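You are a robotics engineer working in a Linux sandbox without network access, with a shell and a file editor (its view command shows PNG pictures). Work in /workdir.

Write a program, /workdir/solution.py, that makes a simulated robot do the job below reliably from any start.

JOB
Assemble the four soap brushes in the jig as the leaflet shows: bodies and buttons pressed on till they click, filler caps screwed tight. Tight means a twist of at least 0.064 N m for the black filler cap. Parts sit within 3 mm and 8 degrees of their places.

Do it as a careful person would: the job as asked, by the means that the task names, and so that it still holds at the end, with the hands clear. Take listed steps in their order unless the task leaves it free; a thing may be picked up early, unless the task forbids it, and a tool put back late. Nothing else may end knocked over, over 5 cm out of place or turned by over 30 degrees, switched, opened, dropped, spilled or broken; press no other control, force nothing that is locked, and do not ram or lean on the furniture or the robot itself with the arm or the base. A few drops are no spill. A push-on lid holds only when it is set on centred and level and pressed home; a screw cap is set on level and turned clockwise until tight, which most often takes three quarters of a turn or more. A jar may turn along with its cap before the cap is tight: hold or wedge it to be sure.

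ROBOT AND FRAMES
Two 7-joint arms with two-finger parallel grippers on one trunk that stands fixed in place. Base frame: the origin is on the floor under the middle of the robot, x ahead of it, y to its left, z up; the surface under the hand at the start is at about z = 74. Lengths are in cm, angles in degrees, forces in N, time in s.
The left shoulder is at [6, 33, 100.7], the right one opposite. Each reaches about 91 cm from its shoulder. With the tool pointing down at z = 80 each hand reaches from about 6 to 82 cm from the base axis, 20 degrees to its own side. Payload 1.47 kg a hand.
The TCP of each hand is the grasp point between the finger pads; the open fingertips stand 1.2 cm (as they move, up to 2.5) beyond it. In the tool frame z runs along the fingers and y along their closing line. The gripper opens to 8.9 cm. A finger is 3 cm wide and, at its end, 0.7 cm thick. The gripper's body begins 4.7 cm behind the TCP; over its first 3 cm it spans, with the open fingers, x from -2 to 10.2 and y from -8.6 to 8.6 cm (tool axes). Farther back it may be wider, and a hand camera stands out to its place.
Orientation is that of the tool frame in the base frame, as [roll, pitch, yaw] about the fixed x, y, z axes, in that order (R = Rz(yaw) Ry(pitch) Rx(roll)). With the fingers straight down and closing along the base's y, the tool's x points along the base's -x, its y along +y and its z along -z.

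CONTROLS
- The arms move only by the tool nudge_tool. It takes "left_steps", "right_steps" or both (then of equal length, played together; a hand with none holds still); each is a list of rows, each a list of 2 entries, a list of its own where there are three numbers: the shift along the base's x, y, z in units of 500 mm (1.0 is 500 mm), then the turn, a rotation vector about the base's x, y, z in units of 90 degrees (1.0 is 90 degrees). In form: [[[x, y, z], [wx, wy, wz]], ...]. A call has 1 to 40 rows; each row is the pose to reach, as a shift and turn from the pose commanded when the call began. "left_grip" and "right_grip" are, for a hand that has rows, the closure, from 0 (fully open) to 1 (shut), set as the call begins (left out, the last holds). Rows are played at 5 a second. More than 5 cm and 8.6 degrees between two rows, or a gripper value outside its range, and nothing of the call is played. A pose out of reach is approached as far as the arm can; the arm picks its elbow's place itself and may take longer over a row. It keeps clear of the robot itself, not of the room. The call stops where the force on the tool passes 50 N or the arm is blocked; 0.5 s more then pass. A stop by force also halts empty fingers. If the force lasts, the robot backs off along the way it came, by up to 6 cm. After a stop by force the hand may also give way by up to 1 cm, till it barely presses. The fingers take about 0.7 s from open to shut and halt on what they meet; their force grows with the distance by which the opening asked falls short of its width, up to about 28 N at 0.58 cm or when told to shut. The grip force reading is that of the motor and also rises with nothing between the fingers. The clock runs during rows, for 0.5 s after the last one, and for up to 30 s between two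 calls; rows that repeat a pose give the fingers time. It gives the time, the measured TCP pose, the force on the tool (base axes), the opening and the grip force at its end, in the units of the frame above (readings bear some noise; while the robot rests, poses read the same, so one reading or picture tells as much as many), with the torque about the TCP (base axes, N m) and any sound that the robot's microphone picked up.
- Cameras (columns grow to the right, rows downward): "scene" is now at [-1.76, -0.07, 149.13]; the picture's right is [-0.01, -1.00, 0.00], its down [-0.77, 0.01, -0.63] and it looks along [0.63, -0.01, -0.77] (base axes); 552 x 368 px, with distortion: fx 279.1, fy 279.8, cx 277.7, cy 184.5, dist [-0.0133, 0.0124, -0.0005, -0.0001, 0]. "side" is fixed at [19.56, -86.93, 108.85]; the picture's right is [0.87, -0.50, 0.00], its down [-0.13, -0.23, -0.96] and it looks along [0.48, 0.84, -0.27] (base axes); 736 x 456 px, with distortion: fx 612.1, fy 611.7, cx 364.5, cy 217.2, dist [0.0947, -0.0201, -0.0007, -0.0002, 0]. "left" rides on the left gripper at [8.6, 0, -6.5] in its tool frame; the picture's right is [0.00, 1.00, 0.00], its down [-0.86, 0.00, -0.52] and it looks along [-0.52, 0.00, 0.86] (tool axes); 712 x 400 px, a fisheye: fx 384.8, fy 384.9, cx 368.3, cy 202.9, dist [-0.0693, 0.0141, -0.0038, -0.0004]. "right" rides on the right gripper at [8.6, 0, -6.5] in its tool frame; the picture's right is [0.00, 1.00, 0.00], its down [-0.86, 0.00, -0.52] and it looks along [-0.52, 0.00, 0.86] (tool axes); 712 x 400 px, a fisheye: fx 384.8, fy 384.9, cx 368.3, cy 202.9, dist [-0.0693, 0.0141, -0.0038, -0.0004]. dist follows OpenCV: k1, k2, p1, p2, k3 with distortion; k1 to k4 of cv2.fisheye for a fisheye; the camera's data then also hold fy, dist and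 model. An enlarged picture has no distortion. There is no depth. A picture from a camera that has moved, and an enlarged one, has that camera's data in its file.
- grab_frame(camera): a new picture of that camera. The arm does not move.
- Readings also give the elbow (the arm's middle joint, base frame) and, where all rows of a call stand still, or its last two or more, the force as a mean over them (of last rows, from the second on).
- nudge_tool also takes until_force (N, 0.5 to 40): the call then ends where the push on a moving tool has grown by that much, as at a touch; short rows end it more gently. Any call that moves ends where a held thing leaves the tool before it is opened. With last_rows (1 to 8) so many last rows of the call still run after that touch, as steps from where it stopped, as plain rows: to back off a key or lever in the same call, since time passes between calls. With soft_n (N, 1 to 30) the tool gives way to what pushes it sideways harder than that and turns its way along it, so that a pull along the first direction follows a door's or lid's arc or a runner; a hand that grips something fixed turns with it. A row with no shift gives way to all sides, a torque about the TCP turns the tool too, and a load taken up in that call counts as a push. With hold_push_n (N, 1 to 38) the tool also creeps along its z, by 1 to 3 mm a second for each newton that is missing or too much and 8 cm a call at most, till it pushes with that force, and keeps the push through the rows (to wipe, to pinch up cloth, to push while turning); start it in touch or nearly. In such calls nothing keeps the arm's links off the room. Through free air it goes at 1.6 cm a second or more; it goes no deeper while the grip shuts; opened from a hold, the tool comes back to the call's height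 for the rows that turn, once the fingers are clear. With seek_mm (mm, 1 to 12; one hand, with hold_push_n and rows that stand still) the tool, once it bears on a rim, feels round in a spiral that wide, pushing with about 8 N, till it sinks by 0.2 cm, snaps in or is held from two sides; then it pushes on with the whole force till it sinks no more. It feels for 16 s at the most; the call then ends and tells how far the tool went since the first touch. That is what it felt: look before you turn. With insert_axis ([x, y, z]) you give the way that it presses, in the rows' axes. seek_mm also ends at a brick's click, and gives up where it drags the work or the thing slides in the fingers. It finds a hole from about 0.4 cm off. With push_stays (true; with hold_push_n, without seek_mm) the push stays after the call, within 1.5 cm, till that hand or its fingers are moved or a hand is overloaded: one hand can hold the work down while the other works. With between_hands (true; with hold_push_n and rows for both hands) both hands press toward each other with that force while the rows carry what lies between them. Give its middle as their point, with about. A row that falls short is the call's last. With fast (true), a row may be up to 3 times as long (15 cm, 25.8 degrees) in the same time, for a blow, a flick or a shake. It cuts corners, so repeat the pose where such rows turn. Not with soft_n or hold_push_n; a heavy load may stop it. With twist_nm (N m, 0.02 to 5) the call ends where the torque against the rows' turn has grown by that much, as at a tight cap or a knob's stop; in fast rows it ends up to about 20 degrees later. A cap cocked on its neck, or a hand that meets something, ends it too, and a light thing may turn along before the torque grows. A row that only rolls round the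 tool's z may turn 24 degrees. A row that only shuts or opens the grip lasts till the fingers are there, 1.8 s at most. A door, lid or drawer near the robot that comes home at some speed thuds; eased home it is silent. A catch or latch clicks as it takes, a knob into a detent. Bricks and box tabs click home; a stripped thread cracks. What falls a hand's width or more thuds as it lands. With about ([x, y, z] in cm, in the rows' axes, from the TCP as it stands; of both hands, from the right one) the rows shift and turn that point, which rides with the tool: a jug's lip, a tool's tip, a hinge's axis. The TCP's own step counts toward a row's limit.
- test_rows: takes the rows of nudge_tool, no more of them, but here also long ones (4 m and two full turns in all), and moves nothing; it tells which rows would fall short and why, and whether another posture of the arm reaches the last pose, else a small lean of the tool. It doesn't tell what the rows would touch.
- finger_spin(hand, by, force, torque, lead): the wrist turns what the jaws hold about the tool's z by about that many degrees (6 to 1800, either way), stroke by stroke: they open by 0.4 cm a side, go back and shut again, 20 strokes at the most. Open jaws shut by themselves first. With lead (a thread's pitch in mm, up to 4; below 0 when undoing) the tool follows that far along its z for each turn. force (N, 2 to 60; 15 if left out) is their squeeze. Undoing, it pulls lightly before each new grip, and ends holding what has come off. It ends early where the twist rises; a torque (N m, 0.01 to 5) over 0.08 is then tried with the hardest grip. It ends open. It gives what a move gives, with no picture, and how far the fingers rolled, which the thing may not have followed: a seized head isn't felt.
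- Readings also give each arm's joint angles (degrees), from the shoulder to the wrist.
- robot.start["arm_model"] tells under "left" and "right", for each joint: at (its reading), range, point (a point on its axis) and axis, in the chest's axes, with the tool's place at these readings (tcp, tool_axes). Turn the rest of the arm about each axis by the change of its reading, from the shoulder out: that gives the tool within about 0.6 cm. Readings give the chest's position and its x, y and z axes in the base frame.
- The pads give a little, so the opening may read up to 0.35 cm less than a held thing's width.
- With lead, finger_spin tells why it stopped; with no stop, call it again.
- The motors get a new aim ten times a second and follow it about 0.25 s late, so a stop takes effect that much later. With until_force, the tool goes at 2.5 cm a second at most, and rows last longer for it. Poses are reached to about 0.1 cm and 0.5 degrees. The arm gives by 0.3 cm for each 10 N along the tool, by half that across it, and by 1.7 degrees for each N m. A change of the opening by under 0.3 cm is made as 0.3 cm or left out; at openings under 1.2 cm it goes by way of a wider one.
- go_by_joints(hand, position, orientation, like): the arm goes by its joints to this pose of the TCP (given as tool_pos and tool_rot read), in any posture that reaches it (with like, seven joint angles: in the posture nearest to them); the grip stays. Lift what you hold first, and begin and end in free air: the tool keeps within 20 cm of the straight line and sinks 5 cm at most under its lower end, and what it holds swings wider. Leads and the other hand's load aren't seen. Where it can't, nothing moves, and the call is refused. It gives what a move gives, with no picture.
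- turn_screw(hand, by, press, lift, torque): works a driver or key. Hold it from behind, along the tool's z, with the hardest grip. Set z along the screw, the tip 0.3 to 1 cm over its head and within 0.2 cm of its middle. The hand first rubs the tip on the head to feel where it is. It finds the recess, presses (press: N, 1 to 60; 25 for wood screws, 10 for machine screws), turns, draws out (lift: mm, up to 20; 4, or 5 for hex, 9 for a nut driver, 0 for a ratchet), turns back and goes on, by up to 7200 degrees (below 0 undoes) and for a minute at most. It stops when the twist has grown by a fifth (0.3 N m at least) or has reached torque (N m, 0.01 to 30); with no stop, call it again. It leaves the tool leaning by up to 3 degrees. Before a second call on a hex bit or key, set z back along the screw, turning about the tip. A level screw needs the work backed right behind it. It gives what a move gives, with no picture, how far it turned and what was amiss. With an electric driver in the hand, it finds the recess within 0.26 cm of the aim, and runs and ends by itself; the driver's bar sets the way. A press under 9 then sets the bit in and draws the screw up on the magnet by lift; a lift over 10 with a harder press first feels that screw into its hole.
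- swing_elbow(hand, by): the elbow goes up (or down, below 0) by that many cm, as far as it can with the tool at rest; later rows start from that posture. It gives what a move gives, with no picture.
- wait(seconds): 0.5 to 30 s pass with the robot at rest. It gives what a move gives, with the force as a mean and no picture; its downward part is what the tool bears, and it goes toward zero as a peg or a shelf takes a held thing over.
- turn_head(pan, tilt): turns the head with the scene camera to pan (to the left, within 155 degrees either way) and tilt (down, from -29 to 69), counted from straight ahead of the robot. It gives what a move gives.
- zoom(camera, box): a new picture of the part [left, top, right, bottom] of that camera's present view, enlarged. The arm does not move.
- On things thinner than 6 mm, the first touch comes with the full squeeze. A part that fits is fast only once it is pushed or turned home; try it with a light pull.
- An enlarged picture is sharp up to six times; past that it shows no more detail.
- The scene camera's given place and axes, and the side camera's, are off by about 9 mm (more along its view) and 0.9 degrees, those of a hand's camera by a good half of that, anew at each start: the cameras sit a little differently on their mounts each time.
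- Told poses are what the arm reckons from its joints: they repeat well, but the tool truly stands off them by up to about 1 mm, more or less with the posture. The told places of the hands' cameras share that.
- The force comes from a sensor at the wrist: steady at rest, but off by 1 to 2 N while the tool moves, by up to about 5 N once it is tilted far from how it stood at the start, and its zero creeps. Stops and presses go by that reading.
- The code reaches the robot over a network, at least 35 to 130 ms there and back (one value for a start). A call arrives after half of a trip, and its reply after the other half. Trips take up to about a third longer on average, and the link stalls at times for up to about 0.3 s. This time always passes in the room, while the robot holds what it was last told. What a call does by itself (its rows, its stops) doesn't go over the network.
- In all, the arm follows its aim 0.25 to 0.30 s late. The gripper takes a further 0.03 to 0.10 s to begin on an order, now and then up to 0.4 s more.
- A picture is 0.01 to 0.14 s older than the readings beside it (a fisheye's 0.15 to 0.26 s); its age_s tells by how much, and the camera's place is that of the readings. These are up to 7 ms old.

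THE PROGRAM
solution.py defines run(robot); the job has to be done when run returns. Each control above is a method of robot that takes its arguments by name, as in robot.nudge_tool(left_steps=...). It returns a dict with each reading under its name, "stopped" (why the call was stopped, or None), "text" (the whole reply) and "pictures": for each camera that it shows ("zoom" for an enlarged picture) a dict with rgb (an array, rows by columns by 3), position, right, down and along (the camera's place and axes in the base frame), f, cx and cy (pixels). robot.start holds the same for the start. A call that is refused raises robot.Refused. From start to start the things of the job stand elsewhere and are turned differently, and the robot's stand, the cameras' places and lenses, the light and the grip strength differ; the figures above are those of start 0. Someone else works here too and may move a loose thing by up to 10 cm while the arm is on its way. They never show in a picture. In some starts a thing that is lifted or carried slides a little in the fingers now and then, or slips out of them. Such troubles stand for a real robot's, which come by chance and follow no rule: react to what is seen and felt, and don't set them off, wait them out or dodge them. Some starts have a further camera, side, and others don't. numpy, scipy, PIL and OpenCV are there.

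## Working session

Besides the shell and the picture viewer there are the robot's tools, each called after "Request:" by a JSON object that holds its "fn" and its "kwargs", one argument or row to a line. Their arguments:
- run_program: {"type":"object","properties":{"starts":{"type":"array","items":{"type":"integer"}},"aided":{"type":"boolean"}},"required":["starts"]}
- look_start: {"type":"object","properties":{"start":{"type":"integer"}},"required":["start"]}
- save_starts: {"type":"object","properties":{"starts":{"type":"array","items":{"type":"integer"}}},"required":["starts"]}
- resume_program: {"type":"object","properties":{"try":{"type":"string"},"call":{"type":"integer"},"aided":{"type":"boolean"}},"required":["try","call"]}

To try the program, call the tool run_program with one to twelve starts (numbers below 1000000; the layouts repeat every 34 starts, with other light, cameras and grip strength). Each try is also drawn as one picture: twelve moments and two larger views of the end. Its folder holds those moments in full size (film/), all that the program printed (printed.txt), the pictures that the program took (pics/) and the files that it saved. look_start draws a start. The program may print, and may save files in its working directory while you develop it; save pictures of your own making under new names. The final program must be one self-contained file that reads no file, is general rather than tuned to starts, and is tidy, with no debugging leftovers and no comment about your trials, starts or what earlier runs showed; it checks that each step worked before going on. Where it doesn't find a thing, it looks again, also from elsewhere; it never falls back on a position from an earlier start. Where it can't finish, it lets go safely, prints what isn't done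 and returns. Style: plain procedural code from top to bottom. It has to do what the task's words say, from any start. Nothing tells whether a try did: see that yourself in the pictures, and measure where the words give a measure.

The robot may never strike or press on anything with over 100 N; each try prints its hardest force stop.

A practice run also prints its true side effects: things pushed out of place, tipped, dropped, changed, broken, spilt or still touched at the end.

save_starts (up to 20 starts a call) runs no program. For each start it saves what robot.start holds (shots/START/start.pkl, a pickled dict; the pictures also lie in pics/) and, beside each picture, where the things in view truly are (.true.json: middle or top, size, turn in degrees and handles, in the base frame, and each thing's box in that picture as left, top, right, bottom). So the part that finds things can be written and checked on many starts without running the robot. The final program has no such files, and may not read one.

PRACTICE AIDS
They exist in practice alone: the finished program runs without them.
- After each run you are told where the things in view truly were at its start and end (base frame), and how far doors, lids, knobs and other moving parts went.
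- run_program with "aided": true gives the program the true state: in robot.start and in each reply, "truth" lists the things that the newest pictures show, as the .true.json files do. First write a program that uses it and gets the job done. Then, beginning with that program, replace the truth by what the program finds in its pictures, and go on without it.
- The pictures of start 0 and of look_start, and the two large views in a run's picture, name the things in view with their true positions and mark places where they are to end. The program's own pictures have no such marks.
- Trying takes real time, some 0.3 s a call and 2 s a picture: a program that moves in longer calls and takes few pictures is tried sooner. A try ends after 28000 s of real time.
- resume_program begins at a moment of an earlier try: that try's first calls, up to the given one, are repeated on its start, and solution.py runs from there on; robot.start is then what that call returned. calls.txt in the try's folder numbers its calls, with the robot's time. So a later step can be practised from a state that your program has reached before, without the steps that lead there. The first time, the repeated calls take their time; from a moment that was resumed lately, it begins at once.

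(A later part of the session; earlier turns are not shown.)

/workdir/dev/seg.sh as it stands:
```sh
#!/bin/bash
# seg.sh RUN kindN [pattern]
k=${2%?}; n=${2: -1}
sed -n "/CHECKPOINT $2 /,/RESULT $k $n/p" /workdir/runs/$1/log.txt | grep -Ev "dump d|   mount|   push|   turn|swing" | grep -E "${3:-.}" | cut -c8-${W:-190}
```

```bash
cd /workdir; W=200 dev/seg.sh 022_start37 cap0 | head -120
```

```text
#1268 CHECKPOINT cap0 call 1268 real 4257 pics 237
#1268 PLAN cap 0 left cost 3.44 True [62.8  -6.25 75.59] tool 10.00 point [0.  0.  0.7] in tool [-0.9   0.    2.11]
#1271 hover cap left [63.35 -6.47 74.89] tilt 0.0 dir 73 yaw 27.3 moved [ 0.55 -0.22 -0.01] share 0.77 | err [ 4.65 -2.97  0.49] true tilt 27 yaw 99.0
#1273 down False [ 0.   -0.05 -0.04] [-0.3 -0.1 -0.2]
#1274 shut 2.18 27.8 [-0.1  -0.01 -0.2 ]
#1277 in hand [74.41 21.55 83.27] tilt 0.2 dir 126 yaw 44.5 moved [ 0.01 -0.   -0.05] share 0.82 | err [15.7  25.05  8.87] true tilt 27 yaw 99.0
#1277 support [66.29 24.3  78.29] tilt 0.0 dir -94 yaw 0.0 moved [ 0.24 -0.1  -0.  ] share 0.88 | err [0.04 0.   0.09] true tilt 0 yaw 1.0
#1279   above | cap [58.7, -3.5, 75.1] tilt 27 yaw 99.0
#1286 peck cap (0, 0) height 0.48 gave way [-0.05  0.02] 4.50
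#1353 screwed 1104.04 twist 0.040 True | cap [58.7, -3.4, 75.1] tilt 27 yaw 100.0
#1429 seated? [77.46 24.28 80.29] tilt 0.0 dir -168 yaw 44.9 off [ 0.02 -0.03 -0.49] share 0.80 | err [18.76 27.78  5.89] true tilt 27 yaw 100.0
#1429 PLAN cap 0 left cost 5.10 True [77.46 24.28 80.99] tool 10.02 point [0.  0.  0.7] in tool [-0.9   0.    2.11]
#1431 hover cap left [77.49 24.3  80.29] tilt 0.0 dir -179 yaw 44.9 moved [ 0.03  0.02 -0.  ] share 0.79 | err [18.79 27.8   5.89] true tilt 27 yaw 100.0
#1433 down False [0.   0.02 0.05] [-0.29  0.1   0.01]
#1434 shut 2.18 28.2 [-0.09  0.1   0.01]
#1437 in hand [74.4  21.53 83.49] tilt 2.8 dir 41 yaw 44.7 moved [-0.06  0.    0.15] share 0.75 | err [15.72 25.06  9.08] true tilt 27 yaw 100.0
#1437 support [66.08 24.3  78.29] tilt 0.0 dir 118 yaw -0.1 moved [ 0.03 -0.09  0.  ] share 0.12 | err [ 2.53  5.29 -3.51] true tilt 9 yaw 24.0
#1439   above | cap [58.7, -3.5, 75.1] tilt 27 yaw 100.0
#1441 peck cap (0, 0) height 1.43 gave way [0.16 0.04] 4.50
#1444 in hand [74.37 21.55 83.13] tilt 2.1 dir 46 yaw 44.8 moved [-0.05 -0.01  0.02] share 0.77 | err [15.69 25.06  8.73] true tilt 27 yaw 100.0
#1444 support [65.85 24.56 78.29] tilt 0.0 dir -69 yaw 0.1 moved [-0.19  0.16  0.  ] share 0.16 | err [ 2.3   5.46 -2.91] true tilt 7 yaw 24.0
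#1446   above | cap [58.7, -3.5, 75.1] tilt 27 yaw 100.0
#1448 peck cap (0, 0) height 1.43 gave way [0.19 0.06] 4.50
#1451   above | cap [58.7, -3.5, 75.1] tilt 27 yaw 100.0
#1458 peck cap (0.16, 0) height 1.30 gave way [0.17 0.09] 4.50
#1461   above | cap [58.7, -3.5, 75.1] tilt 27 yaw 100.0
#1464 peck cap (-0.16, 0) height 1.36 gave way [0.12 0.2 ] 4.50
#1467   above | cap [58.7, -3.5, 75.1] tilt 27 yaw 100.0
#1469 peck cap (0, 0.14) height 1.31 gave way [0.06 0.06] 4.50
#1472   above | cap [58.7, -3.5, 75.1] tilt 27 yaw 100.0
#1478 peck cap (0, -0.14) height 1.24 gave way [0.2  0.28] 4.50
#1480       SHORT [-0.3  -0.21 -0.82] [ 0.02  0.91 -0.46] [ 22.5  46.5 -14.5  72.1  -2.5  55.   58.8]
#1480 CARRY stopped fell short [-0.3  -0.21 -0.82] [ 22.5  46.5 -14.5  72.1  -2.5  55.   58.8]
#1482 in hand [74.47 21.41 83.32] tilt 1.8 dir 55 yaw 45.2 moved [-0.05  0.   -0.02] share 0.72 | err [15.78 24.93  8.92] true tilt 27 yaw 100.0
#1482 support [66.04 24.02 78.29] tilt 0.0 dir 110 yaw -0.2 moved [-0.   -0.38  0.  ] share 0.18 | err [ 2.39  5.2  -3.61] true tilt 12 yaw 26.0
#1484   above | cap [58.7, -3.5, 75.1] tilt 27 yaw 100.0
#1486 peck cap (0, 0) height 1.30 gave way [0.05 0.04] 4.50
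#1489   above | cap [58.7, -3.5, 75.1] tilt 27 yaw 100.0
#1492 peck cap (0.16, 0) height 1.26 gave way [0.1  0.03] 4.50
#1495   above | cap [58.7, -3.5, 75.1] tilt 27 yaw 100.0
#1497 peck cap (-0.16, 0) height 1.31 gave way [0.11 0.12] 4.50
#1500   above | cap [58.7, -3.5, 75.1] tilt 27 yaw 100.0
#1502 peck cap (0, 0.14) height 1.24 gave way [0.03 0.04] 4.50
#1505   above | cap [58.7, -3.5, 75.1] tilt 27 yaw 100.0
#1508 peck cap (0, -0.14) height 1.24 gave way [0.08 0.22] 4.50
#1511   above | cap [58.7, -3.5, 75.1] tilt 27 yaw 100.0
#1513 peck cap (0.32, 0) height 1.21 gave way [ 0.07 -0.08] 4.50
#1516   above | cap [58.7, -3.5, 75.1] tilt 27 yaw 100.0
#1518 peck cap (-0.32, 0) height 1.32 gave way [0.1  0.16] 4.50
#1519 SET DOWN [52.93 18.6  74.09] tilt 2.0 dir -32 yaw -30.0 4.05
#1520       STOP nudge_tool stopped in row 21 (left hand): the force on the tool passed its limit at 55 N (the readings are from after the stop); the commanded pose is now the me
#1520 CARRY stopped stopped in row 21 (left hand): the force on the tool passed  [ 0.42 -0.54  1.63] [  9.6  16.1   7.6 135.5   3.6  13.4 -17.1]
#1534    stage 5 -0.36 0.43 [75.8  23.42 81.74] tilt 89.6 dir 89 yaw -0.9
#1534 locate cap black left [77.4  24.31 80.7 ] 3 -> [75.8  23.42 81.74] tilt 89.6 dir 89 yaw -0.9 share 0.43 | err [17.11 27.62  6.65] true tilt 27 yaw 100.0
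#1538    stage 5 -0.20 0.44 [75.93 24.11 83.56] tilt 113.3 dir 180 yaw 125.0
#1538 locate cap black left [75.81 24.12 81.75] 1.70 -> [75.93 24.11 83.56] tilt 113.3 dir 180 yaw 125.0 share 0.44 | err [16.59 27.62  8.18] true tilt 27 yaw 100.0
#1540    stage 5 -2.06 0.39 [76.8  24.58 80.06] tilt 78.9 dir 180 yaw -140.8
#1540 locate cap black left [75.81 24.12 81.75] 1.70 -> [76.8  24.58 80.06] tilt 78.9 dir 180 yaw -140.8 share 0.39 | err [17.41 28.08  5.1 ] true tilt 27 yaw 100.0
#1544 survey [('pad', 2), ('body', 3), ('plunger', 2), ('button', 2), ('cap', 11)]
#1549    stage 5 -0.08 0.40 [75.44 23.28 81.91] tilt 88.4 dir 89 yaw -1.3
#1549 locate cap black left [75.81 24.12 81.75] 1.70 -> [75.44 23.28 81.91] tilt 88.4 dir 89 yaw -1.3 share 0.40 | err [16.75 27.47  6.83] true tilt 27 yaw 100.0
#1551    stage 5 -2.96 0.29 [75.44 23.27 81.94] tilt 88.6 dir 88 yaw -1.2
#1551 locate cap black left [75.81 24.12 81.75] 1.70 -> [75.44 23.27 81.94] tilt 88.6 dir 88 yaw -1.2 share 0.29 | err [16.77 27.47  6.86] true tilt 27 yaw 100.0
#1558    stage 5 -4.47 0.20 [ 72.22 -22.35  75.11] tilt 25.4 dir 177 yaw -3.5
#1558 locate cap black right [ 71.62 -22.18  75.59] 1.70 -> [ 72.22 -22.35  75.11] tilt 25.4 dir 177 yaw -3.5 share 0.20 | err [ 13.22 -18.84   0.65] true tilt 27 yaw 100.0
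#1560    stage 5 -9.71 0.10 [ 71.78 -22.42  75.03] tilt 15.7 dir 101 yaw 3.7
#1560 locate cap black right [ 71.62 -22.18  75.59] 1.70 -> [ 71.78 -22.42  75.03] tilt 15.7 dir 101 yaw 3.7 share 0.10 | err [ 13.05 -18.73   0.6 ] true tilt 27 yaw 100.0
#1567    stage 5 -9.50 -0.14 [90.19 36.99 74.62] tilt 60.5 dir -0 yaw 2.4
#1567 locate cap black left [88.85 38.64 74.69] 1.70 -> [90.19 36.99 74.62] tilt 60.5 dir -0 yaw 2.4 share -0.14 | err [32.1  40.48 -0.13] true tilt 27 yaw 100.0
#1569    stage 5 -12.87 -0.09 [90.17 37.11 74.63] tilt 60.6 dir -2 yaw 5.0
#1569 locate cap black left [88.85 38.64 74.69] 1.70 -> [90.17 37.11 74.63] tilt 60.6 dir -2 yaw 5.0 share -0.09 | err [32.08 40.59 -0.13] true tilt 27 yaw 100.0
#1576    stage 5 -4.66 0.20 [ 72.11 -16.56  74.96] tilt 19.7 dir 154 yaw -8.5
#1576 locate cap black right [ 71.75 -16.39  75.59] 1.70 -> [ 72.11 -16.56  74.96] tilt 19.7 dir 154 yaw -8.5 share 0.20 | err [ 13.2  -12.96   0.52] true tilt 27 yaw 100.0
#1578    stage 5 -7.35 0.19 [ 72.03 -16.39  74.75] tilt 12.0 dir -156 yaw -3.1
#1578 locate cap black right [ 71.75 -16.39  75.59] 1.70 -> [ 72.03 -16.39  74.75] tilt 12.0 dir -156 yaw -3.1 share 0.19 | err [ 13.2  -12.95   0.33] true tilt 27 yaw 100.0
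#1582    stage 5 -4.05 0.22 [ 72.04 -10.65  74.87] tilt 16.4 dir -152 yaw -6.2
#1582 locate cap black right [ 71.67 -10.69  75.59] 1.70 -> [ 72.04 -10.65  74.87] tilt 16.4 dir -152 yaw -6.2 share 0.22 | err [13.16 -7.24  0.44] true tilt 27 yaw 100.0
#1584    stage 5 -6.57 0.21 [ 72.05 -10.64  74.87] tilt 17.0 dir -152 yaw -1.5
#1584 locate cap black right [ 71.67 -10.69  75.59] 1.70 -> [ 72.05 -10.64  74.87] tilt 17.0 dir -152 yaw -1.5 share 0.21 | err [13.17 -7.24  0.43] true tilt 27 yaw 100.0
#1591    stage 5 -6.15 0.04 [89.49 10.83 78.06] tilt 75.3 dir -0 yaw -145.0
#1591 locate cap black left [88.72 10.53 74.69] 1.70 -> [89.49 10.83 78.06] tilt 75.3 dir -0 yaw -145.0 share 0.04 | err [31.47 14.33  3.14] true tilt 27 yaw 100.0
#1593    stage 5 -9.71 0.14 [91.04 10.92 77.63] tilt 104.9 dir 180 yaw -13.9
#1593 locate cap black left [88.72 10.53 74.69] 1.70 -> [91.04 10.92 77.63] tilt 104.9 dir 180 yaw -13.9 share 0.14 | err [31.66 14.42  2.35] true tilt 27 yaw 100.0
#1600    stage 5 -5.21 0.17 [71.86 -5.03 74.5 ] tilt 2.0 dir -35 yaw -1.1
#1600 locate cap black right [71.7  -4.89 75.59] 1.70 -> [71.86 -5.03 74.5 ] tilt 2.0 dir -35 yaw -1.1 share 0.17 | err [13.18 -1.54  0.1 ] true tilt 27 yaw 100.0
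#1602    stage 5 -7.34 0.19 [71.94 -4.89 74.92] tilt 10.4 dir -151 yaw -1.7
#1602 locate cap black right [71.7  -4.89 75.59] 1.70 -> [71.94 -4.89 74.92] tilt 10.4 dir -151 yaw -1.7 share 0.19 | err [13.13 -1.45  0.51] true tilt 27 yaw 100.0
#1609    stage 5 -8.29 -0.09 [78.03 57.94 74.72] tilt 85.7 dir -90 yaw -0.2
#1609 locate cap black left [78.72 58.51 74.69] 1.70 -> [78.03 57.94 74.72] tilt 85.7 dir -90 yaw -0.2 share -0.09 | err [19.32 60.74 -0.32] true tilt 27 yaw 100.0
#1611    stage 5 -14.37 -0.15 [78.96 57.94 74.89] tilt 84.3 dir -91 yaw -0.4
#1611 locate cap black left [78.72 58.51 74.69] 1.70 -> [78.96 57.94 74.89] tilt 84.3 dir -91 yaw -0.4 share -0.15 | err [20.25 60.74 -0.14] true tilt 27 yaw 100.0
#1615    stage 5 1.95 0.58 [82.99  8.03 78.04] tilt 108.8 dir -0 yaw -27.7
#1615 locate cap black left [84.16  8.32 74.69] 1.70 -> [82.99  8.03 78.04] tilt 108.8 dir -0 yaw -27.7 share 0.58 | err [24.95 11.53  2.71] true tilt 27 yaw 100.0
#1617    stage 5 9.37 0.70 [84.58  9.85 78.38] tilt 73.3 dir 180 yaw 173.9
#1617 locate cap black left [84.16  8.32 74.69] 1.70 -> [84.58  9.85 78.38] tilt 73.3 dir 180 yaw 173.9 share 0.70 | err [25.21 13.36  3.48] true tilt 27 yaw 100.0
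#1617 FOUND? cap [(array([  3.91, -45.84,  -1.4 ]), 0), (array([-11.66, -22.01,  -1.4 ]), 0), (array([ -6.96, -18.4 ,  -0.99]), 33), (array([17.99, -4.59,  2.49]), 73)]
#1617 PLAN cap 0 left cost 3.04 True [54.17 -7.43 74.69] tool 10.00 point [0.  0.  0.7] in tool [-0.9   0.    2.11]
#1619 hover cap left [54.22 -7.49 73.99] tilt 0.0 dir 59 yaw -66.4 moved [ 0.05 -0.06 -0.  ] share 0.84 | err [ 0.02 -0.09 -0.01] true tilt 0 yaw 125.0
#1621 down False [0.05 0.03 0.01] [ 0.2 -0.4 -0. ]
#1622 shut 2.18 28.1 [ 0.1 -0.2  0.3]
#1625 in hand [74.42 21.49 83.27] tilt 0.5 dir 34 yaw 44.9 moved [ 0.   -0.01 -0.05] share 0.85 | err [ 0.02 -0.   -0.03] true tilt 0 yaw -153.0
#1625 support [66.14 24.59 78.29] tilt 0.0 dir -90 yaw -0.0 moved [ 0.09  0.19 -0.  ] share 0.14 | err [ 0.69  9.39 -0.51] true tilt 34 yaw 19.0
#1627   above | cap [77.2, 24.4, 82.2] tilt 0 yaw -153.0
#1634 peck cap (0, 0) height -0.34 gave way [-0.01 -0.01] 4.50
#1640 screwed 96.01 twist 0.000 False | cap [77.2, 24.4, 78.9] tilt 0 yaw 111.0
#1644 seated? [77.27 24.41 79.67] tilt 0.1 dir -150 yaw 44.9 off [ 0.04  0.03 -0.63] share 0.33 | err [0.07 0.01 1.47] true tilt 0 yaw 111.0
#1646 seated? [77.33 24.39 78.54] tilt 0.6 dir -75 yaw 44.9 off [ 0.11  0.01 -1.76] share 0.66 | err [ 0.14 -0.02  0.34] true tilt 0 yaw 111.0
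#1646 NOT SEATED
#1650    stage 5 6.44 0.79 [77.2  24.43 78.25] tilt 3.1 dir -91 yaw 46.7
#1650 locate cap black left [77.34 24.38 79.24] 3 -> [77.2  24.43 78.25] tilt 3.1 dir -91 yaw 46.7 share 0.79 | err [ 0.   -0.    0.05] true tilt 0 yaw 111.0
#1654    stage 5 6.59 0.80 [77.22 24.43 78.24] tilt 2.0 dir -68 yaw -82.6
#1654 locate cap black left [77.2  24.4  78.95] 1.70 -> [77.22 24.43 78.24] tilt 2.0 dir -68 yaw -82.6 share 0.80 | err [0.02 0.01 0.04] true tilt 0 yaw 111.0
#1654 FOUND? cap [(array([  3.91, -45.84,  -1.4 ]), 0), (array([11.24,  9.93,  2.84]), 0), (array([ -6.96, -18.4 ,  -0.99]), 33), (array([17.99, -4.59,  2.49]), 73)]
#1654 NO PLAN cap 0 4
#1658 survey [('pad', 2), ('body', 3), ('plunger', 1), ('button', 2), ('cap', 9)]
#1663    stage 5 6.28 0.78 [77.22 24.41 78.22] tilt 2.5 dir -68 yaw 5.2
#1663 locate cap black left [77.22 24.41 78.94] 1.70 -> [77.22 24.41 78.22] tilt 2.5 dir -68 yaw 5.2 share 0.78 | err [ 0.03 -0.02  0.02] true tilt 0 yaw 111.0
#1667    stage 5 -2.05 0.41 [81.54 10.9  76.71] tilt 88.2 dir -0 yaw -2.8
#1667 locate cap black left [83.91  9.86 78.58] 1.70 -> [81.54 10.9  76.71] tilt 88.2 dir -0 yaw -2.8 share 0.41 | err [  5.03 -13.5   -2.17] true tilt 0 yaw 111.0
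#1669    stage 5 -2.37 0.32 [82.85 11.11 77.37] tilt 91.2 dir -179 yaw 78.3
```

```bash
cd /workdir; cat src/65_seat.py src/70_run.py
```

```text
# ---------------------------------------------------------------- putting a part on its seat
# Heights above the seat: a part clears the jig at ENTRY, and below CAUGHT it cannot be resting on a rim.

ENTRY = {"pad": 1.35, "body": 1.4, "plunger": 1.9, "button": 1.2, "cap": 1.1}
CAUGHT = {"pad": 0.3, "body": 0.25, "plunger": 1.42, "button": 0.45, "cap": 0.72}
PECKS = [(0, 0), (0.16, 0), (-0.16, 0), (0, 0.14), (0, -0.14), (0.32, 0), (-0.32, 0)]
PITCH, THREAD = 0.3, 720
TIGHT = 0.13


def support_of(kind, station):
    """The kind and the model of what a part is set on."""
    colour = state["colours"][station]
    if kind == "body":
        return "pad", model_of("pad", colour)
    if kind == "button":
        return "plunger", model_of("plunger", "white", above=1.7)
    return "body", model_of("body", colour, xs=(-9, 4) if kind == "plunger" else (7.5, 99), above=1.5)


def sight_seat(plan, station):
    """Looks at the held part and its seat together. Corrects the grasp and returns the seat, or None."""
    hand, part, kind = plan["hand"], plan["part"], plan["part"]["kind"]
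    seat = seat_of(hand, kind, station)
    spin = seat_options(hand, part, seat, plan["hold"][None], np.array([plan["width"]]))[0][0]
    goal = seat @ spin @ inverse(part["grasp"])
    axes = level_axes(goal)
    side = np.sign((SHOULDER[hand] - goal[:3, 3]) @ axes[:, 1])
    if not carry(plan, shifted(goal, axes @ ([-2, 5.5 * side, 4.2] if kind == "body" else [-4, 0, 3.0]))):
        return None
    tool = tool_pose(hand)
    things = [(model_of(kind, part["colour"]), tool @ part["grasp"])]
    if kind != "pad":
        below, support = support_of(kind, station)
        things.append((support, seat_of(hand, below, station)))
    view = picture_of(hand, *things)

    pose, share = fit_near(view, *things[0], (0.3, 0, 0.7), (0.07, 0.03, 0.2, 0.5, 5, 0.7), axes, range(-16, 17, 8))
    if share < 0.55:
        wider = fit_near(view, *things[0], (0.8, 0, 0.9), (0.5, 0.03, 0.5, 0.5, 20, 0.7), axes, range(-40, 41, 8))
        log("in hand, wider", share, desc(wider[0]), wider[1])
        pose, share = wider if wider[1] > share + 0.15 else (pose, share)
    log("in hand", desc(pose), "moved", (pose[:3, 3] - things[0][1][:3, 3]) @ axes, "share", share, versus(part, pose))
    fits = [pose]  # DEV
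    if share > 0.35:
        part["grasp"] = inverse(tool) @ pose
    if kind != "pad":
        pose, share = fit_near(view, *things[1], (0.6, 0.6, 0), (0.3, 0.3, 0.01, 0.1, 0.1, 1), axes)
        log("support", desc(pose), "moved", pose[:3, 3] - things[1][1][:3, 3], "share", share, versus({"kind": below}, pose))
        fits.append(pose)  # DEV
        if share > 0.4:
            seat = pose_of(carried(pose @ inverse(things[1][1]), seat[:3, 3]), seat[:3, :3])
    dump("seat", views=[view], part=part, things=things, fits=fits, axes=axes)  # DEV
    return seat @ spin


def descend(hand, goal):
    """Goes down to a pose unless it touches something on the way. Returns why it stopped, if it did."""
    return play(hand, between(hand, state["aim"][hand], goal, step=0.5) + [goal] * 2, until_force=8)


def set_on(plan, station):
    """Lowers the held part till its seat has caught it, trying places close by. Returns the seat, or None."""
    hand, part, kind = plan["hand"], plan["part"], plan["part"]["kind"]
    for pecks in (PECKS[:1], PECKS[:5], PECKS):
        seat = sight_seat(plan, station)
        if seat is None:
            return None
        goal = seat @ inverse(part["grasp"])
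        for peck in pecks:
            above = shifted(goal, level_axes(goal) @ [*peck, ENTRY[kind]])
            over = shifted(above, UP * max(0, tool_pose(hand)[2, 3] - above[2, 3]))
            if move(hand, over, step=2) or descend(hand, above) or not holding(plan):
                break
            tare(hand)
            log("  above", truth_of(part))
            for force in (4.5, 10) if kind == "plunger" else (4.5,):
                push(hand, force, goal[2, 3] + (0.9 if kind == "plunger" else -0.3))
                height = tool_pose(hand)[2, 3] - goal[2, 3]
                log("peck", kind, peck, "height", height, "gave way", (tool_pose(hand)[:3, 3] - above[:3, 3])[:2], force)
                if height < CAUGHT[kind]:
                    return shifted(seat, [*(tool_pose(hand) @ part["grasp"] - seat)[:2, 3], 0])
            move(hand, above)
    return None


def on_seat(part, station):
    """Whether a part's pose has it caught by its seat in a station."""
    kind = part["kind"]
    offset = inverse(seat_of(HANDS[0], kind, station)) @ part["pose"]
    askew = {"pad": abs(wrap(2 * heading(offset[:3, 0]))) / 2, "body": abs(heading(offset[:3, 0]))}.get(kind, 0)
    return (np.linalg.norm(offset[:2, 3]) < 0.55 and -0.5 < offset[2, 3] < CAUGHT[kind] + 0.15
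            and angle_between(offset[:3, 2], UP) < 8 and askew < 6)


def on_thread(part, station):
    """Whether a part is a cap that has taken its thread, so that lifting it would lift the brush."""
    return part["kind"] == "cap" and on_seat(part, station) and state["turned"][station] > 0


def check_seat(hand, part, station):
    """Measures a part that has just been let go on its seat, and goes after it if it is not there."""
    kind, expected = part["kind"], part["pose"]
    model = model_of(kind, part["colour"], above=1.7 if kind == "plunger" else -1)
    for first in (True, False):
        radius, distance = LOOKS[kind]
        view = picture_of(hand, (model, expected)) if first else look(hand, middle_of(part), radius + 1, distance)
        if view:
            part["pose"], share = fit_near(view, model, expected, (0.3, 0.3, 0.7), (0.1, 0.2, 0.5, 3, 3, 3),
                                           level_axes(tool_pose(hand)))
            log("seated?", desc(part["pose"]), "off", part["pose"][:3, 3] - expected[:3, 3], "share", share, versus(part, part["pose"]))
            dump("seated", views=[view], part=part, things=[(model, expected)], fits=[part["pose"]])  # DEV
            if share > 0.5 and on_seat(part, station):
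                return
    log("NOT SEATED")
    find_again(part, 3)


def press_home(part, station):
    """Presses a part that is on its seat with the shut fingertips. Returns whether it is then fast."""
    kind = part["kind"]
    top = [0.8, 0, 2.0] if kind == "body" else [0, 0, np.vstack(BLOCKS[kind])[:, 2].max()]
    options = []
    for hand in HANDS:
        seat = seat_of(hand, kind, station)
        point = np.array([*carried(part["pose"], top)[:2], carried(seat, top)[2]])
        for tilt in (0, 10):
            rotations = [tool_rotation(yaw, tilt) for yaw in range(0, 360, 15)]
            poses = np.array([pose_of(point - rotation[:, 2] * fingertip(0), rotation) for rotation in rotations])
            costs = strain(hand, poses) + tilt + 2 * (hand != state["busy"])
            options.append((costs.min(), hand, poses[costs.argmin()], max(0, part["pose"][2, 3] - seat[2, 3])))
    _, hand, goal, proud = min(options, key=lambda option: option[0])
    part["presses"] += 1
    if travel(hand, shifted(goal, UP * (proud + 1.5)), width=0.25):
        return False
    move(hand, shifted(goal, UP * (proud + 0.4)), settle=1)
    tare(hand)
    for force in (22, 32, 42):
        push(hand, force, goal[2, 3] - 0.5)
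        height = tool_pose(hand)[2, 3] - goal[2, 3]
        fast = abs(height) < 0.25 and load_on(hand)[0, 2] > 15 if kind == "plunger" else state["clicked"]
        log("pressed", hand, force, load_on(hand)[0], "height", height, fast, truth_of(part))
        if fast and (kind != "plunger" or height < 0.05):
            break
    unload(hand)
    move(hand, shifted(goal, UP * HOVER), width=3.5, step=1.5, settle=2)
    if not fast:
        check_seat(hand, part, station)
    return fast


def turned_about(pose, centre, angle):
    return pose_of(centre, turn("z", angle)) @ pose_of(-centre) @ pose


def twist_on(plan):
    """The torque with which the held cap resists being turned clockwise, in N m."""
    force, torque = load_on(plan["hand"])
    lever = tool_pose(plan["hand"])[:3, :3] @ plan["part"]["grasp"][:3, 3] / 100
    return (torque - np.cross(lever, force))[2]


def swing_round(plan, angle, shift, **options):
    """Turns the hand clockwise about the cap's axis while shifting it. Returns how far it turned."""
    hand, start = plan["hand"], state["aim"][plan["hand"]]
    centre, before = carried(start, plan["part"]["grasp"][:3, 3]), lean_and_yaw(tool_pose(hand))[1]
    play(hand, [shifted(turned_about(start, centre, -angle * share), shift * share)
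                for share in np.linspace(0, 1, int(abs(angle) / 6.5) + 2)[1:]], **options)
    return wrap(before - lean_and_yaw(tool_pose(hand))[1])


def turn_cap(plan, station, angle, **options):
    """Turns the held cap clockwise with a light push, following its thread. Returns how far it turned."""
    felt = load_on(plan["hand"])[0]
    shift = np.array([*(0.01 * felt[:2]), np.clip((felt[2] - 3) / 40, -0.2, 0.1) - PITCH * angle / 360])
    angle = swing_round(plan, angle, shift, loaded=True, **options)
    state["turned"][station] += angle
    log("     turn", state["turned"][station], carried(tool_pose(plan["hand"]), plan["part"]["grasp"][:3, 3]) - seat_of(plan["hand"], "cap", station)[:3, 3], load_on(plan["hand"])[0], "twist %.3f" % twist_on(plan))
    return angle


def sunk(station):
    """How far a station's cap has gone down its thread."""
    return PITCH * np.clip(state["turned"][station], 0, THREAD) / 360


def regrip(plan, angle, centre):
    """Opens the fingers, turns them clockwise round the cap and shuts them on it where it should now be."""
    hand = plan["hand"]
    unload(hand)
    set_width(hand, plan["width"] + FINGER_GAP)
    swing_round(plan, angle, centre - carried(state["aim"][hand], plan["part"]["grasp"][:3, 3]))
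    tare(hand)
    set_width(hand, 0)


def screw_on(plan, station):
    """Screws the held cap on, stroke by stroke. Returns whether it is tight; if it isn't, it is undone."""
    top = carried(tool_pose(plan["hand"]), plan["part"]["grasp"][:3, 3]) + sunk(station) * UP
    swing, careful = 0.0, 0
    for _ in range(70):
        if not holding(plan) or twist_on(plan) >= TIGHT or state["turned"][station] > 1.5 * THREAD:
            break
        if swing > STROKE - 4:
            regrip(plan, -swing, top - sunk(station) * UP)
            swing = 0.0
        elif careful:
            swing, careful = swing + turn_cap(plan, station, 4), careful - 1
        else:
            swing += turn_cap(plan, station, min(STROKE / 2, STROKE - swing), twist_nm=0.06)
            careful = 8 if state["reply"]["stopped"] else 0
    log("screwed", state["turned"][station], "twist %.3f" % twist_on(plan), holding(plan), truth_of(plan["part"]))
    if holding(plan) and twist_on(plan) >= TIGHT and state["turned"][station] > 0.85 * THREAD:
        return True
    state["turned"][station] = max(state["turned"][station], THREAD + 60)
    for _ in range(40):
        if not holding(plan) or state["turned"][station] <= 0:
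            break
        if swing < 4:
            regrip(plan, STROKE - swing, top - min(sunk(station), 0.3) * UP)
            swing = STROKE
        else:
            swing += turn_cap(plan, station, -min(STROKE / 2, swing))
    return False


# ---------------------------------------------------------------- the job

def bring(plan, station):
    """Takes a part to its seat, or to a resting place on the way. Returns whether it is then fast on its seat."""
    hand, part, kind = plan["hand"], plan["part"], plan["part"]["kind"]
    started = on_thread(part, station)
    if started:
        spin = seat_options(hand, part, part["pose"], plan["hold"][None], np.array([plan["width"]]))[0][0]
        plan["pick"] = part["pose"] @ spin @ plan["hold"]
    if not grip(plan):
        return False
    if started:
        seat = pose_of([*part["pose"][:2, 3], seat_of(hand, kind, station)[2, 3]])
    else:
        move(hand, lifted(state["aim"][hand], 1.5), step=1)
        if can_hand_over(kind, plan["hold"], plan["point"]):
            hand_over(plan)
        seat = set_on(plan, station) if plan["direct"] else None
        state["turned"][station] = 0.0
    if seat is None:
        (set_down if holding(plan) else lose)(plan)
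        return False
    home, fast = (seat @ inverse(part["grasp"]))[2, 3], False
    if kind == "cap":
        fast = screw_on(plan, station)
    elif kind != "pad" and plan["point"][0] == 0:
        push(hand, 20, home + (0.6 if kind == "plunger" else -0.3))
        fast = state["clicked"]
    part.update(pose=shifted(seat, UP * max(0, tool_pose(hand)[2, 3] - home)), presses=0)
    let_go(hand, plan["width"] + FINGER_GAP)
    check_seat(hand, part, station)
    return fast


def fit_part(kind, station):
    """Brings one part to its place in a station and makes it fast. Returns whether that worked."""
    colour, dead_ends = ROUND.get(kind, state["colours"][station]), 0
    for _ in range(16):
        if not loose(kind, colour):
            search(kind, colour)
        parts = loose(kind, colour)
        seated = [part for part in parts if on_seat(part, station)]
        pressing = seated and kind != "cap" and (seated[0]["presses"] < 2 or kind == "plunger")
        plan = plan_for(parts, station) if parts and not pressing else None
        if pressing:
            part, fast = seated[0], kind == "pad" or press_home(seated[0], station)
        elif plan:
            log("PLAN", kind, station, plan["hand"], "cost", plan["cost"], plan["direct"], middle_of(plan["part"]), "tool", angle_between(plan["pick"][:3, 2], -UP), "point", plan["point"], "in tool", carried(inverse(plan["hold"]), plan["point"]))
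            part, fast = plan["part"], bring(plan, station)
        else:
            log("NO PLAN", kind, station, len(parts))
            dead_ends, fast = dead_ends + 1, False
            if dead_ends > 1:
                break
            for part in parts:
                part.update(measured=False, score=2.0)
        if fast:
            part.update(placed=True, measured=True, pose=seat_of(HANDS[0], kind, station))
            state["parts"] = [other for other in state["parts"] if other is not part] + [part]
            return True
    return False


def way_to_jig(kind, station):
    """How far the nearest part for a station lies from the jig. Near parts go first, as they are in the way of far ones."""
    parts = loose(kind, ROUND.get(kind, state["colours"][station]))
    return min((np.linalg.norm(middle_of(part) - state["bench"][:3, 3]) for part in parts), default=np.inf)


def run(robot):
    if not prepare(robot):
        print("Nothing is done: the jig and its labels were not found.")
        return
    stations = list(range(4))
    for kind in KINDS:
        survey()
        waiting = sorted(stations, key=lambda station: way_to_jig(kind, station))
        for _ in range(2):
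            waiting = [station for station in waiting if not fit_part(kind, station)]
        for station in waiting:
            print(f"Not done: the {state['colours'][station]} brush, from its {kind} on.")
            stations.remove(station)
    park()
```

```bash
cd /workdir; cat dev/seg.sh; awk '/CHECKPOINT cap0/{c++} c==1' runs/022_start37/log.txt | head -150 | cut -c1-170
```

```text
#!/bin/bash
# seg.sh RUN kindN [pattern]
k=${2%?}; n=${2: -1}
sed -n "/CHECKPOINT $2 /,/RESULT $k $n/p" /workdir/runs/$1/log.txt | grep -Ev "dump d|   mount|   push|   turn|swing" | grep -E "${3:-.}" | cut -c8-${W:-190}
2221.4 #1268 CHECKPOINT cap0 call 1268 real 4257 pics 237
2221.4 #1268 PLAN cap 0 left cost 3.44 True [62.8  -6.25 75.59] tool 10.00 point [0.  0.  0.7] in tool [-0.9   0.    2.11]
2229.0 #1269       swing left [59.97 24.87 94.01] [  7.9  15.6   0.7 101.8  -0.3  62.5   8.8]
2233.7 #1271       mount left [0.05 0.06 0.07] [ 69.52 -10.69  88.8 ]
2233.7 #1271 hover cap left [63.35 -6.47 74.89] tilt 0.0 dir 73 yaw 27.3 moved [ 0.55 -0.22 -0.01] share 0.77 | err [ 4.65 -2.97  0.49] true tilt 27 yaw 99.0
2237.1 #1273 down False [ 0.   -0.05 -0.04] [-0.3 -0.1 -0.2]
2238.2 #1274 shut 2.18 27.8 [-0.1  -0.01 -0.2 ]
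2243.4 #1277       mount left [0.06 0.08 0.07] [80.05 27.14 94.02]
2243.4 #1277 in hand [74.41 21.55 83.27] tilt 0.2 dir 126 yaw 44.5 moved [ 0.01 -0.   -0.05] share 0.82 | err [15.7  25.05  8.87] true tilt 27 yaw 99.0
2243.4 #1277 support [66.29 24.3  78.29] tilt 0.0 dir -94 yaw 0.0 moved [ 0.24 -0.1  -0.  ] share 0.88 | err [0.04 0.   0.09] true tilt 0 yaw 1.0
2243.4 #1277       dump d086_seat
2247.3 #1279   above | cap [58.7, -3.5, 75.1] tilt 27 yaw 99.0
2247.3 #1279      push [77.89 24.69 84.34] [-0. -0.  0.] room 1.40 False
2248.2 #1280      push [77.89 24.69 84.12] [-0.2  0.1  0. ] room 1.18 False
2249.1 #1281      push [77.94 24.75 84.15] [-6.49  4.4  19.01] room 1.21 False
2249.9 #1282      push [77.8  24.74 83.92] [-0.1  0.1  0.1] room 0.98 False
2250.8 #1283      push [77.81 24.72 83.72] [-0.8  0.3  1.3] room 0.78 False
2251.7 #1284      push [77.82 24.72 83.72] [-0.2  0.3  1.6] room 0.78 False
2252.6 #1285      push [77.79 24.71 83.72] [-1.4  0.4  4.4] room 0.78 False
2253.4 #1286      push [77.81 24.7  83.72] [-0.6  0.3  4.7] room 0.78 False
2253.4 #1286 peck cap (0, 0) height 0.48 gave way [-0.05  0.02] 4.50
2256.1 #1287      turn 47.97 [ 0.05 -0.33  0.46] [-1.94 -3.61  4.69] twist 0.051
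2258.4 #1288      turn 96.17 [-0.01 -0.24  0.45] [-4.81 -3.16  5.5 ] twist 0.081
2267.4 #1293      turn 144.06 [ 0.13 -0.1   0.37] [-3.68 -1.73  1.39] twist 0.040
2269.8 #1294      turn 192.05 [ 0.14 -0.03  0.37] [-3.52 -1.05  3.3 ] twist 0.084
2279.2 #1299      turn 239.93 [ 0.21 -0.08  0.3 ] [-0.08 -2.47  2.11] twist 0.039
2281.6 #1300      turn 288.33 [ 0.16 -0.12  0.33] [-2.55 -3.74  3.3 ] twist 0.079
2291.0 #1305      turn 336.33 [ 0.14 -0.06  0.29] [-1.28 -2.1   2.9 ] twist 0.039
2294.1 #1306      turn 384.15 [ 0.19 -0.03  0.27] [-2.33 -2.51  3.  ] twist 0.071
2303.2 #1311      turn 432.23 [ 0.22 -0.06  0.21] [ 0.17 -1.97  2.61] twist 0.051
2305.5 #1312      turn 480.33 [ 0.19 -0.15  0.21] [-3.44 -3.43  3.8 ] twist 0.086
2314.5 #1317      turn 528.52 [ 0.22 -0.01  0.12] [-0.24 -2.51  1.9 ] twist 0.038
2317.2 #1318      turn 576.34 [ 0.26 -0.05  0.1 ] [-3.55 -2.62  3.9 ] twist 0.065
2326.1 #1323      turn 624.21 [ 0.22 -0.05 -0.03] [-0.43 -2.26  1.19] twist 0.028
2328.4 #1324      turn 672.50 [ 0.2  -0.12 -0.02] [-2.33 -3.22  3.79] twist 0.082
2338.2 #1329      turn 720.39 [ 0.21 -0.06 -0.08] [-0.95 -2.24  1.6 ] twist 0.048
2340.4 #1330      turn 768.29 [ 0.24 -0.07 -0.07] [-1.59 -2.5   2.9 ] twist 0.076
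2350.1 #1335      turn 816.28 [ 0.23 -0.03 -0.09] [-0.41 -2.25  2.2 ] twist 0.039
2352.8 #1336      turn 864.17 [ 0.22 -0.13 -0.1 ] [-2.9  -2.91  3.7 ] twist 0.070
2362.2 #1341      turn 911.85 [ 0.24 -0.06 -0.12] [-0.41 -2.48  2.  ] twist 0.048
2364.5 #1342      turn 960.15 [ 0.14 -0.12 -0.14] [-2.41 -3.6   2.3 ] twist 0.069
2373.5 #1347      turn 1008.15 [ 0.22 -0.03 -0.11] [-0.61 -2.17  2.  ] twist 0.030
2376.2 #1348      turn 1056.15 [ 0.21 -0.08 -0.08] [-1.44 -3.51  2.7 ] twist 0.053
2385.2 #1353      turn 1104.04 [ 0.24 -0.05 -0.11] [-0.64 -2.12  2.  ] twist 0.040
2385.2 #1353 screwed 1104.04 twist 0.040 True | cap [58.7, -3.4, 75.1] tilt 27 yaw 100.0
2387.5 #1354      turn 1056.05 [ 0.2  -0.06 -0.12] [0.  0.6 3.1] twist 0.003
2396.5 #1359      turn 1008.14 [ 0.2  -0.02  0.24] [-0.59  1.69  2.1 ] twist -0.021
2398.8 #1360      turn 960.14 [ 0.23 -0.05  0.25] [-2.91  1.46  0.8 ] twist -0.064
2407.8 #1365      turn 911.75 [ 0.19 -0.02  0.19] [-0.95  1.11  0.29] twist -0.014
2410.1 #1366      turn 864.45 [ 0.18 -0.07  0.18] [-1.58  1.89  2.39] twist -0.048
2419.1 #1371      turn 816.45 [ 0.21 -0.05  0.19] [-0.69  1.35  0.39] twist -0.023
2421.4 #1372      turn 768.36 [ 0.2  -0.07  0.18] [-1.81  2.48  2.39] twist -0.074
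2430.6 #1377      turn 720.16 [ 0.18 -0.13  0.19] [-1.09  1.57  0.39] twist -0.021
2432.9 #1378      turn 672.58 [ 0.2  -0.05  0.2 ] [-2.71  3.16  2.59] twist -0.078
2442.0 #1383      turn 624.41 [ 0.21 -0.07  0.17] [-0.95  1.59  0.19] twist -0.033
2444.3 #1384      turn 576.70 [ 0.21 -0.06  0.16] [-2.51  1.96  1.09] twist -0.054
2453.5 #1389      turn 528.81 [ 0.2  -0.08  0.25] [-0.68  2.08  1.9 ] twist -0.030
2455.8 #1390      turn 480.51 [ 0.18 -0.1   0.22] [-3.81  2.55  3.09] twist -0.077
2464.7 #1395      turn 432.65 [ 0.2  -0.08  0.21] [-0.85  1.76  0.19] twist -0.022
2467.0 #1396      turn 384.33 [ 0.23 -0.07  0.2 ] [-3.04  2.84  2.89] twist -0.059
2476.0 #1401      turn 336.45 [ 0.22 -0.05  0.23] [-0.21  2.54  2.2 ] twist -0.048
2478.3 #1402      turn 288.65 [ 0.17 -0.08  0.21] [-2.63  1.66  0.99] twist -0.064
2487.3 #1407      turn 240.46 [ 0.2  -0.07  0.14] [-0.82  1.64  0.09] twist -0.031
2489.6 #1408      turn 192.73 [ 0.2  -0.06  0.19] [-2.54  2.17  0.11] twist -0.072
2498.6 #1413      turn 144.66 [ 0.23 -0.06  0.32] [-1.37  1.69  0.49] twist -0.031
2500.9 #1414      turn 96.86 [ 0.19 -0.13  0.29] [-3.01  1.63  0.98] twist -0.063
2509.9 #1419      turn 49.09 [ 0.2  -0.09  0.43] [-0.45  2.06  2.09] twist -0.040
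2512.2 #1420      turn 1.01 [ 0.17 -0.15  0.45] [-2.82  1.53 -0.02] twist -0.055
2521.1 #1425      turn -46.89 [ 0.19 -0.04  0.48] [-1.2   2.47  0.1 ] twist -0.059
2525.2 #1429       mount left [0.08 0.07 0.11] [85.33 23.89 94.73]
2525.2 #1429 seated? [77.46 24.28 80.29] tilt 0.0 dir -168 yaw 44.9 off [ 0.02 -0.03 -0.49] share 0.80 | err [18.76 27.78  5.89] true tilt 27 yaw 100.0
2525.2 #1429       dump d087_seated
2525.2 #1429 PLAN cap 0 left cost 5.10 True [77.46 24.28 80.99] tool 10.02 point [0.  0.  0.7] in tool [-0.9   0.    2.11]
2528.0 #1431       mount left [0.07 0.06 0.11] [85.11 26.34 94.24]
2528.0 #1431 hover cap left [77.49 24.3  80.29] tilt 0.0 dir -179 yaw 44.9 moved [ 0.03  0.02 -0.  ] share 0.79 | err [18.79 27.8   5.89] true tilt 27 yaw 100.0
2531.3 #1433 down False [0.   0.02 0.05] [-0.29  0.1   0.01]
2532.4 #1434 shut 2.18 28.2 [-0.09  0.1   0.01]
2535.8 #1437       mount left [0.1  0.06 0.11] [80.06 27.11 94.18]
2535.8 #1437 in hand [74.4  21.53 83.49] tilt 2.8 dir 41 yaw 44.7 moved [-0.06  0.    0.15] share 0.75 | err [15.72 25.06  9.08] true tilt 27 yaw 100.0
2535.8 #1437 support [66.08 24.3  78.29] tilt 0.0 dir 118 yaw -0.1 moved [ 0.03 -0.09  0.  ] share 0.12 | err [ 2.53  5.29 -3.51] true tilt 9 yaw 24.0
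2535.8 #1437       dump d088_seat
2539.4 #1439   above | cap [58.7, -3.5, 75.1] tilt 27 yaw 100.0
2539.4 #1439      push [77.65 24.72 84.64] [ 0. -0. -0.] room 1.79 False
2540.3 #1440      push [77.66 24.72 84.64] [-0.39 -0.11  1.9 ] room 1.79 False
2541.1 #1441      push [77.72 24.74 84.58] [-0.79  0.58  3.61] room 1.73 False
2541.1 #1441 peck cap (0, 0) height 1.43 gave way [0.16 0.04] 4.50
2543.8 #1444       mount left [0.08 0.1  0.11] [79.63 26.8  94.19]
2543.8 #1444 in hand [74.37 21.55 83.13] tilt 2.1 dir 46 yaw 44.8 moved [-0.05 -0.01  0.02] share 0.77 | err [15.69 25.06  8.73] true tilt 27 yaw 100.0
2543.8 #1444 support [65.85 24.56 78.29] tilt 0.0 dir -69 yaw 0.1 moved [-0.19  0.16  0.  ] share 0.16 | err [ 2.3   5.46 -2.91] true tilt 7 yaw 24.0
2543.8 #1444       dump d089_seat
2547.0 #1446   above | cap [58.7, -3.5, 75.1] tilt 27 yaw 100.0
2547.0 #1446      push [77.56 24.68 84.66] [ 0. -0. -0.] room 1.81 False
2547.9 #1447      push [77.61 24.72 84.63] [-0.18  0.8   1.91] room 1.78 False
2548.8 #1448      push [77.7  24.72 84.58] [-0.68  0.5   3.01] room 1.73 False
2548.8 #1448 peck cap (0, 0) height 1.43 gave way [0.19 0.06] 4.50
2551.8 #1451   above | cap [58.7, -3.5, 75.1] tilt 27 yaw 100.0
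2551.8 #1451      push [77.69 24.72 84.59] [ 0. -0.  0.] room 1.74 False
2552.7 #1452      push [77.71 24.73 84.58] [-0.8  -0.02  1.9 ] room 1.73 False
2553.6 #1453      push [77.72 24.79 84.52] [-0.69  0.29  2.7 ] room 1.67 False
2554.4 #1454      push [77.75 24.8  84.5 ] [-1.21  1.09  3.  ] room 1.65 False
2555.3 #1455      push [77.75 24.81 84.49] [-0.77  1.19  3.91] room 1.64 False
2556.2 #1456      push [77.76 24.82 84.48] [-0.57  1.19  3.91] room 1.63 False
2557.1 #1457      push [77.77 24.82 84.48] [-0.57  1.39  3.81] room 1.63 False
2557.9 #1458      push [77.79 24.87 84.45] [-0.36  0.58  4.81] room 1.60 False
2557.9 #1458 peck cap (0.16, 0) height 1.30 gave way [0.17 0.09] 4.50
2561.0 #1461   above | cap [58.7, -3.5, 75.1] tilt 27 yaw 100.0
2561.0 #1461      push [77.4  24.73 84.54] [ 0. -0.  0.] room 1.69 False
2561.9 #1462      push [77.45 24.74 84.52] [-0.99  0.69  2.61] room 1.67 False
2562.8 #1463      push [77.5  24.74 84.51] [-1.09  0.79  3.61] room 1.66 False
2563.8 #1464      push [77.51 24.75 84.51] [-0.47  0.79  3.41] room 1.66 False
2563.8 #1464 peck cap (-0.16, 0) height 1.36 gave way [0.12 0.2 ] 4.50
2567.0 #1467   above | cap [58.7, -3.5, 75.1] tilt 27 yaw 100.0
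2567.0 #1467      push [77.43 24.78 84.5 ] [-0.  0.  0.] room 1.65 False
2567.9 #1468      push [77.44 24.8  84.48] [-0.6   0.28  2.21] room 1.63 False
2568.8 #1469      push [77.47 24.82 84.46] [-1.11  0.37  3.11] room 1.61 False
2568.8 #1469 peck cap (0, 0.14) height 1.31 gave way [0.06 0.06] 4.50
2571.8 #1472   above | cap [58.7, -3.5, 75.1] tilt 27 yaw 100.0
2571.8 #1472      push [77.62 24.74 84.48] [ 0. -0.  0.] room 1.63 False
2572.7 #1473      push [77.65 24.75 84.47] [ 0.44 -0.24  2.03] room 1.62 False
2573.6 #1474      push [77.67 24.75 84.47] [1.06 0.58 2.93] room 1.62 False
2574.5 #1475      push [77.72 24.78 84.46] [1.19 0.25 3.55] room 1.61 False
2575.4 #1476      push [77.75 24.8  84.44] [0.99 0.78 3.94] room 1.59 False
2576.3 #1477      push [77.77 24.81 84.44] [1.59 1.08 3.44] room 1.59 False
2577.2 #1478      push [77.81 24.85 84.39] [0.88 0.97 4.44] room 1.54 False
2577.2 #1478 peck cap (0, -0.14) height 1.24 gave way [0.2  0.28] 4.50
2579.8 #1480       SHORT [-0.3  -0.21 -0.82] [ 0.02  0.91 -0.46] [ 22.5  46.5 -14.5  72.1  -2.5  55.   58.8]
2579.8 #1480 CARRY stopped fell short [-0.3  -0.21 -0.82] [ 22.5  46.5 -14.5  72.1  -2.5  55.   58.8]
2581.1 #1482       mount left [0.07 0.06 0.12] [79.38 26.47 94.68]
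2581.1 #1482 in hand [74.47 21.41 83.32] tilt 1.8 dir 55 yaw 45.2 moved [-0.05  0.   -0.02] share 0.72 | err [15.78 24.93  8.92] true tilt 27 yaw 100.0
2581.1 #1482 support [66.04 24.02 78.29] tilt 0.0 dir 110 yaw -0.2 moved [-0.   -0.38  0.  ] share 0.18 | err [ 2.39  5.2  -3.61] true tilt 12 yaw 26.0
2581.1 #1482       dump d090_seat
2584.3 #1484   above | cap [58.7, -3.5, 75.1] tilt 27 yaw 100.0
2584.3 #1484      push [77.53 24.62 84.54] [-0.  0.  0.] room 1.65 False
2585.2 #1485      push [77.53 24.65 84.52] [-0.09  0.39  2.11] room 1.63 False
2586.1 #1486      push [77.53 24.67 84.49] [-0.29  0.49  3.11] room 1.60 False
2586.1 #1486 peck cap (0, 0) height 1.30 gave way [0.05 0.04] 4.50
2589.1 #1489   above | cap [58.7, -3.5, 75.1] tilt 27 yaw 100.0
2589.1 #1489      push [77.6  24.71 84.47] [0. 0. 0.] room 1.58 False
2590.0 #1490      push [77.64 24.74 84.45] [-0.91  0.19  2.6 ] room 1.56 False
2590.9 #1491      push [77.65 24.75 84.45] [0.11 0.08 2.11] room 1.56 False
2591.9 #1492      push [77.69 24.77 84.45] [-0.89  0.68  4.41] room 1.56 False
2591.9 #1492 peck cap (0.16, 0) height 1.26 gave way [0.1  0.03] 4.50
2595.0 #1495   above | cap [58.7, -3.5, 75.1] tilt 27 yaw 100.0
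2595.0 #1495      push [77.4  24.61 84.5 ] [-0.  0.  0.] room 1.61 False
2595.9 #1496      push [77.46 24.63 84.5 ] [-0.5  0.5  2.3] room 1.61 False
2596.7 #1497      push [77.47 24.64 84.5 ] [0.32 0.7  3.31] room 1.61 False
2596.7 #1497 peck cap (-0.16, 0) height 1.31 gave way [0.11 0.12] 4.50
2599.8 #1500   above | cap [58.7, -3.5, 75.1] tilt 27 yaw 100.0
2599.8 #1500      push [77.38 24.74 84.48] [-0.  0.  0.] room 1.59 False
2600.7 #1501      push [77.41 24.77 84.46] [-1.   0.5  2. ] room 1.57 False
```

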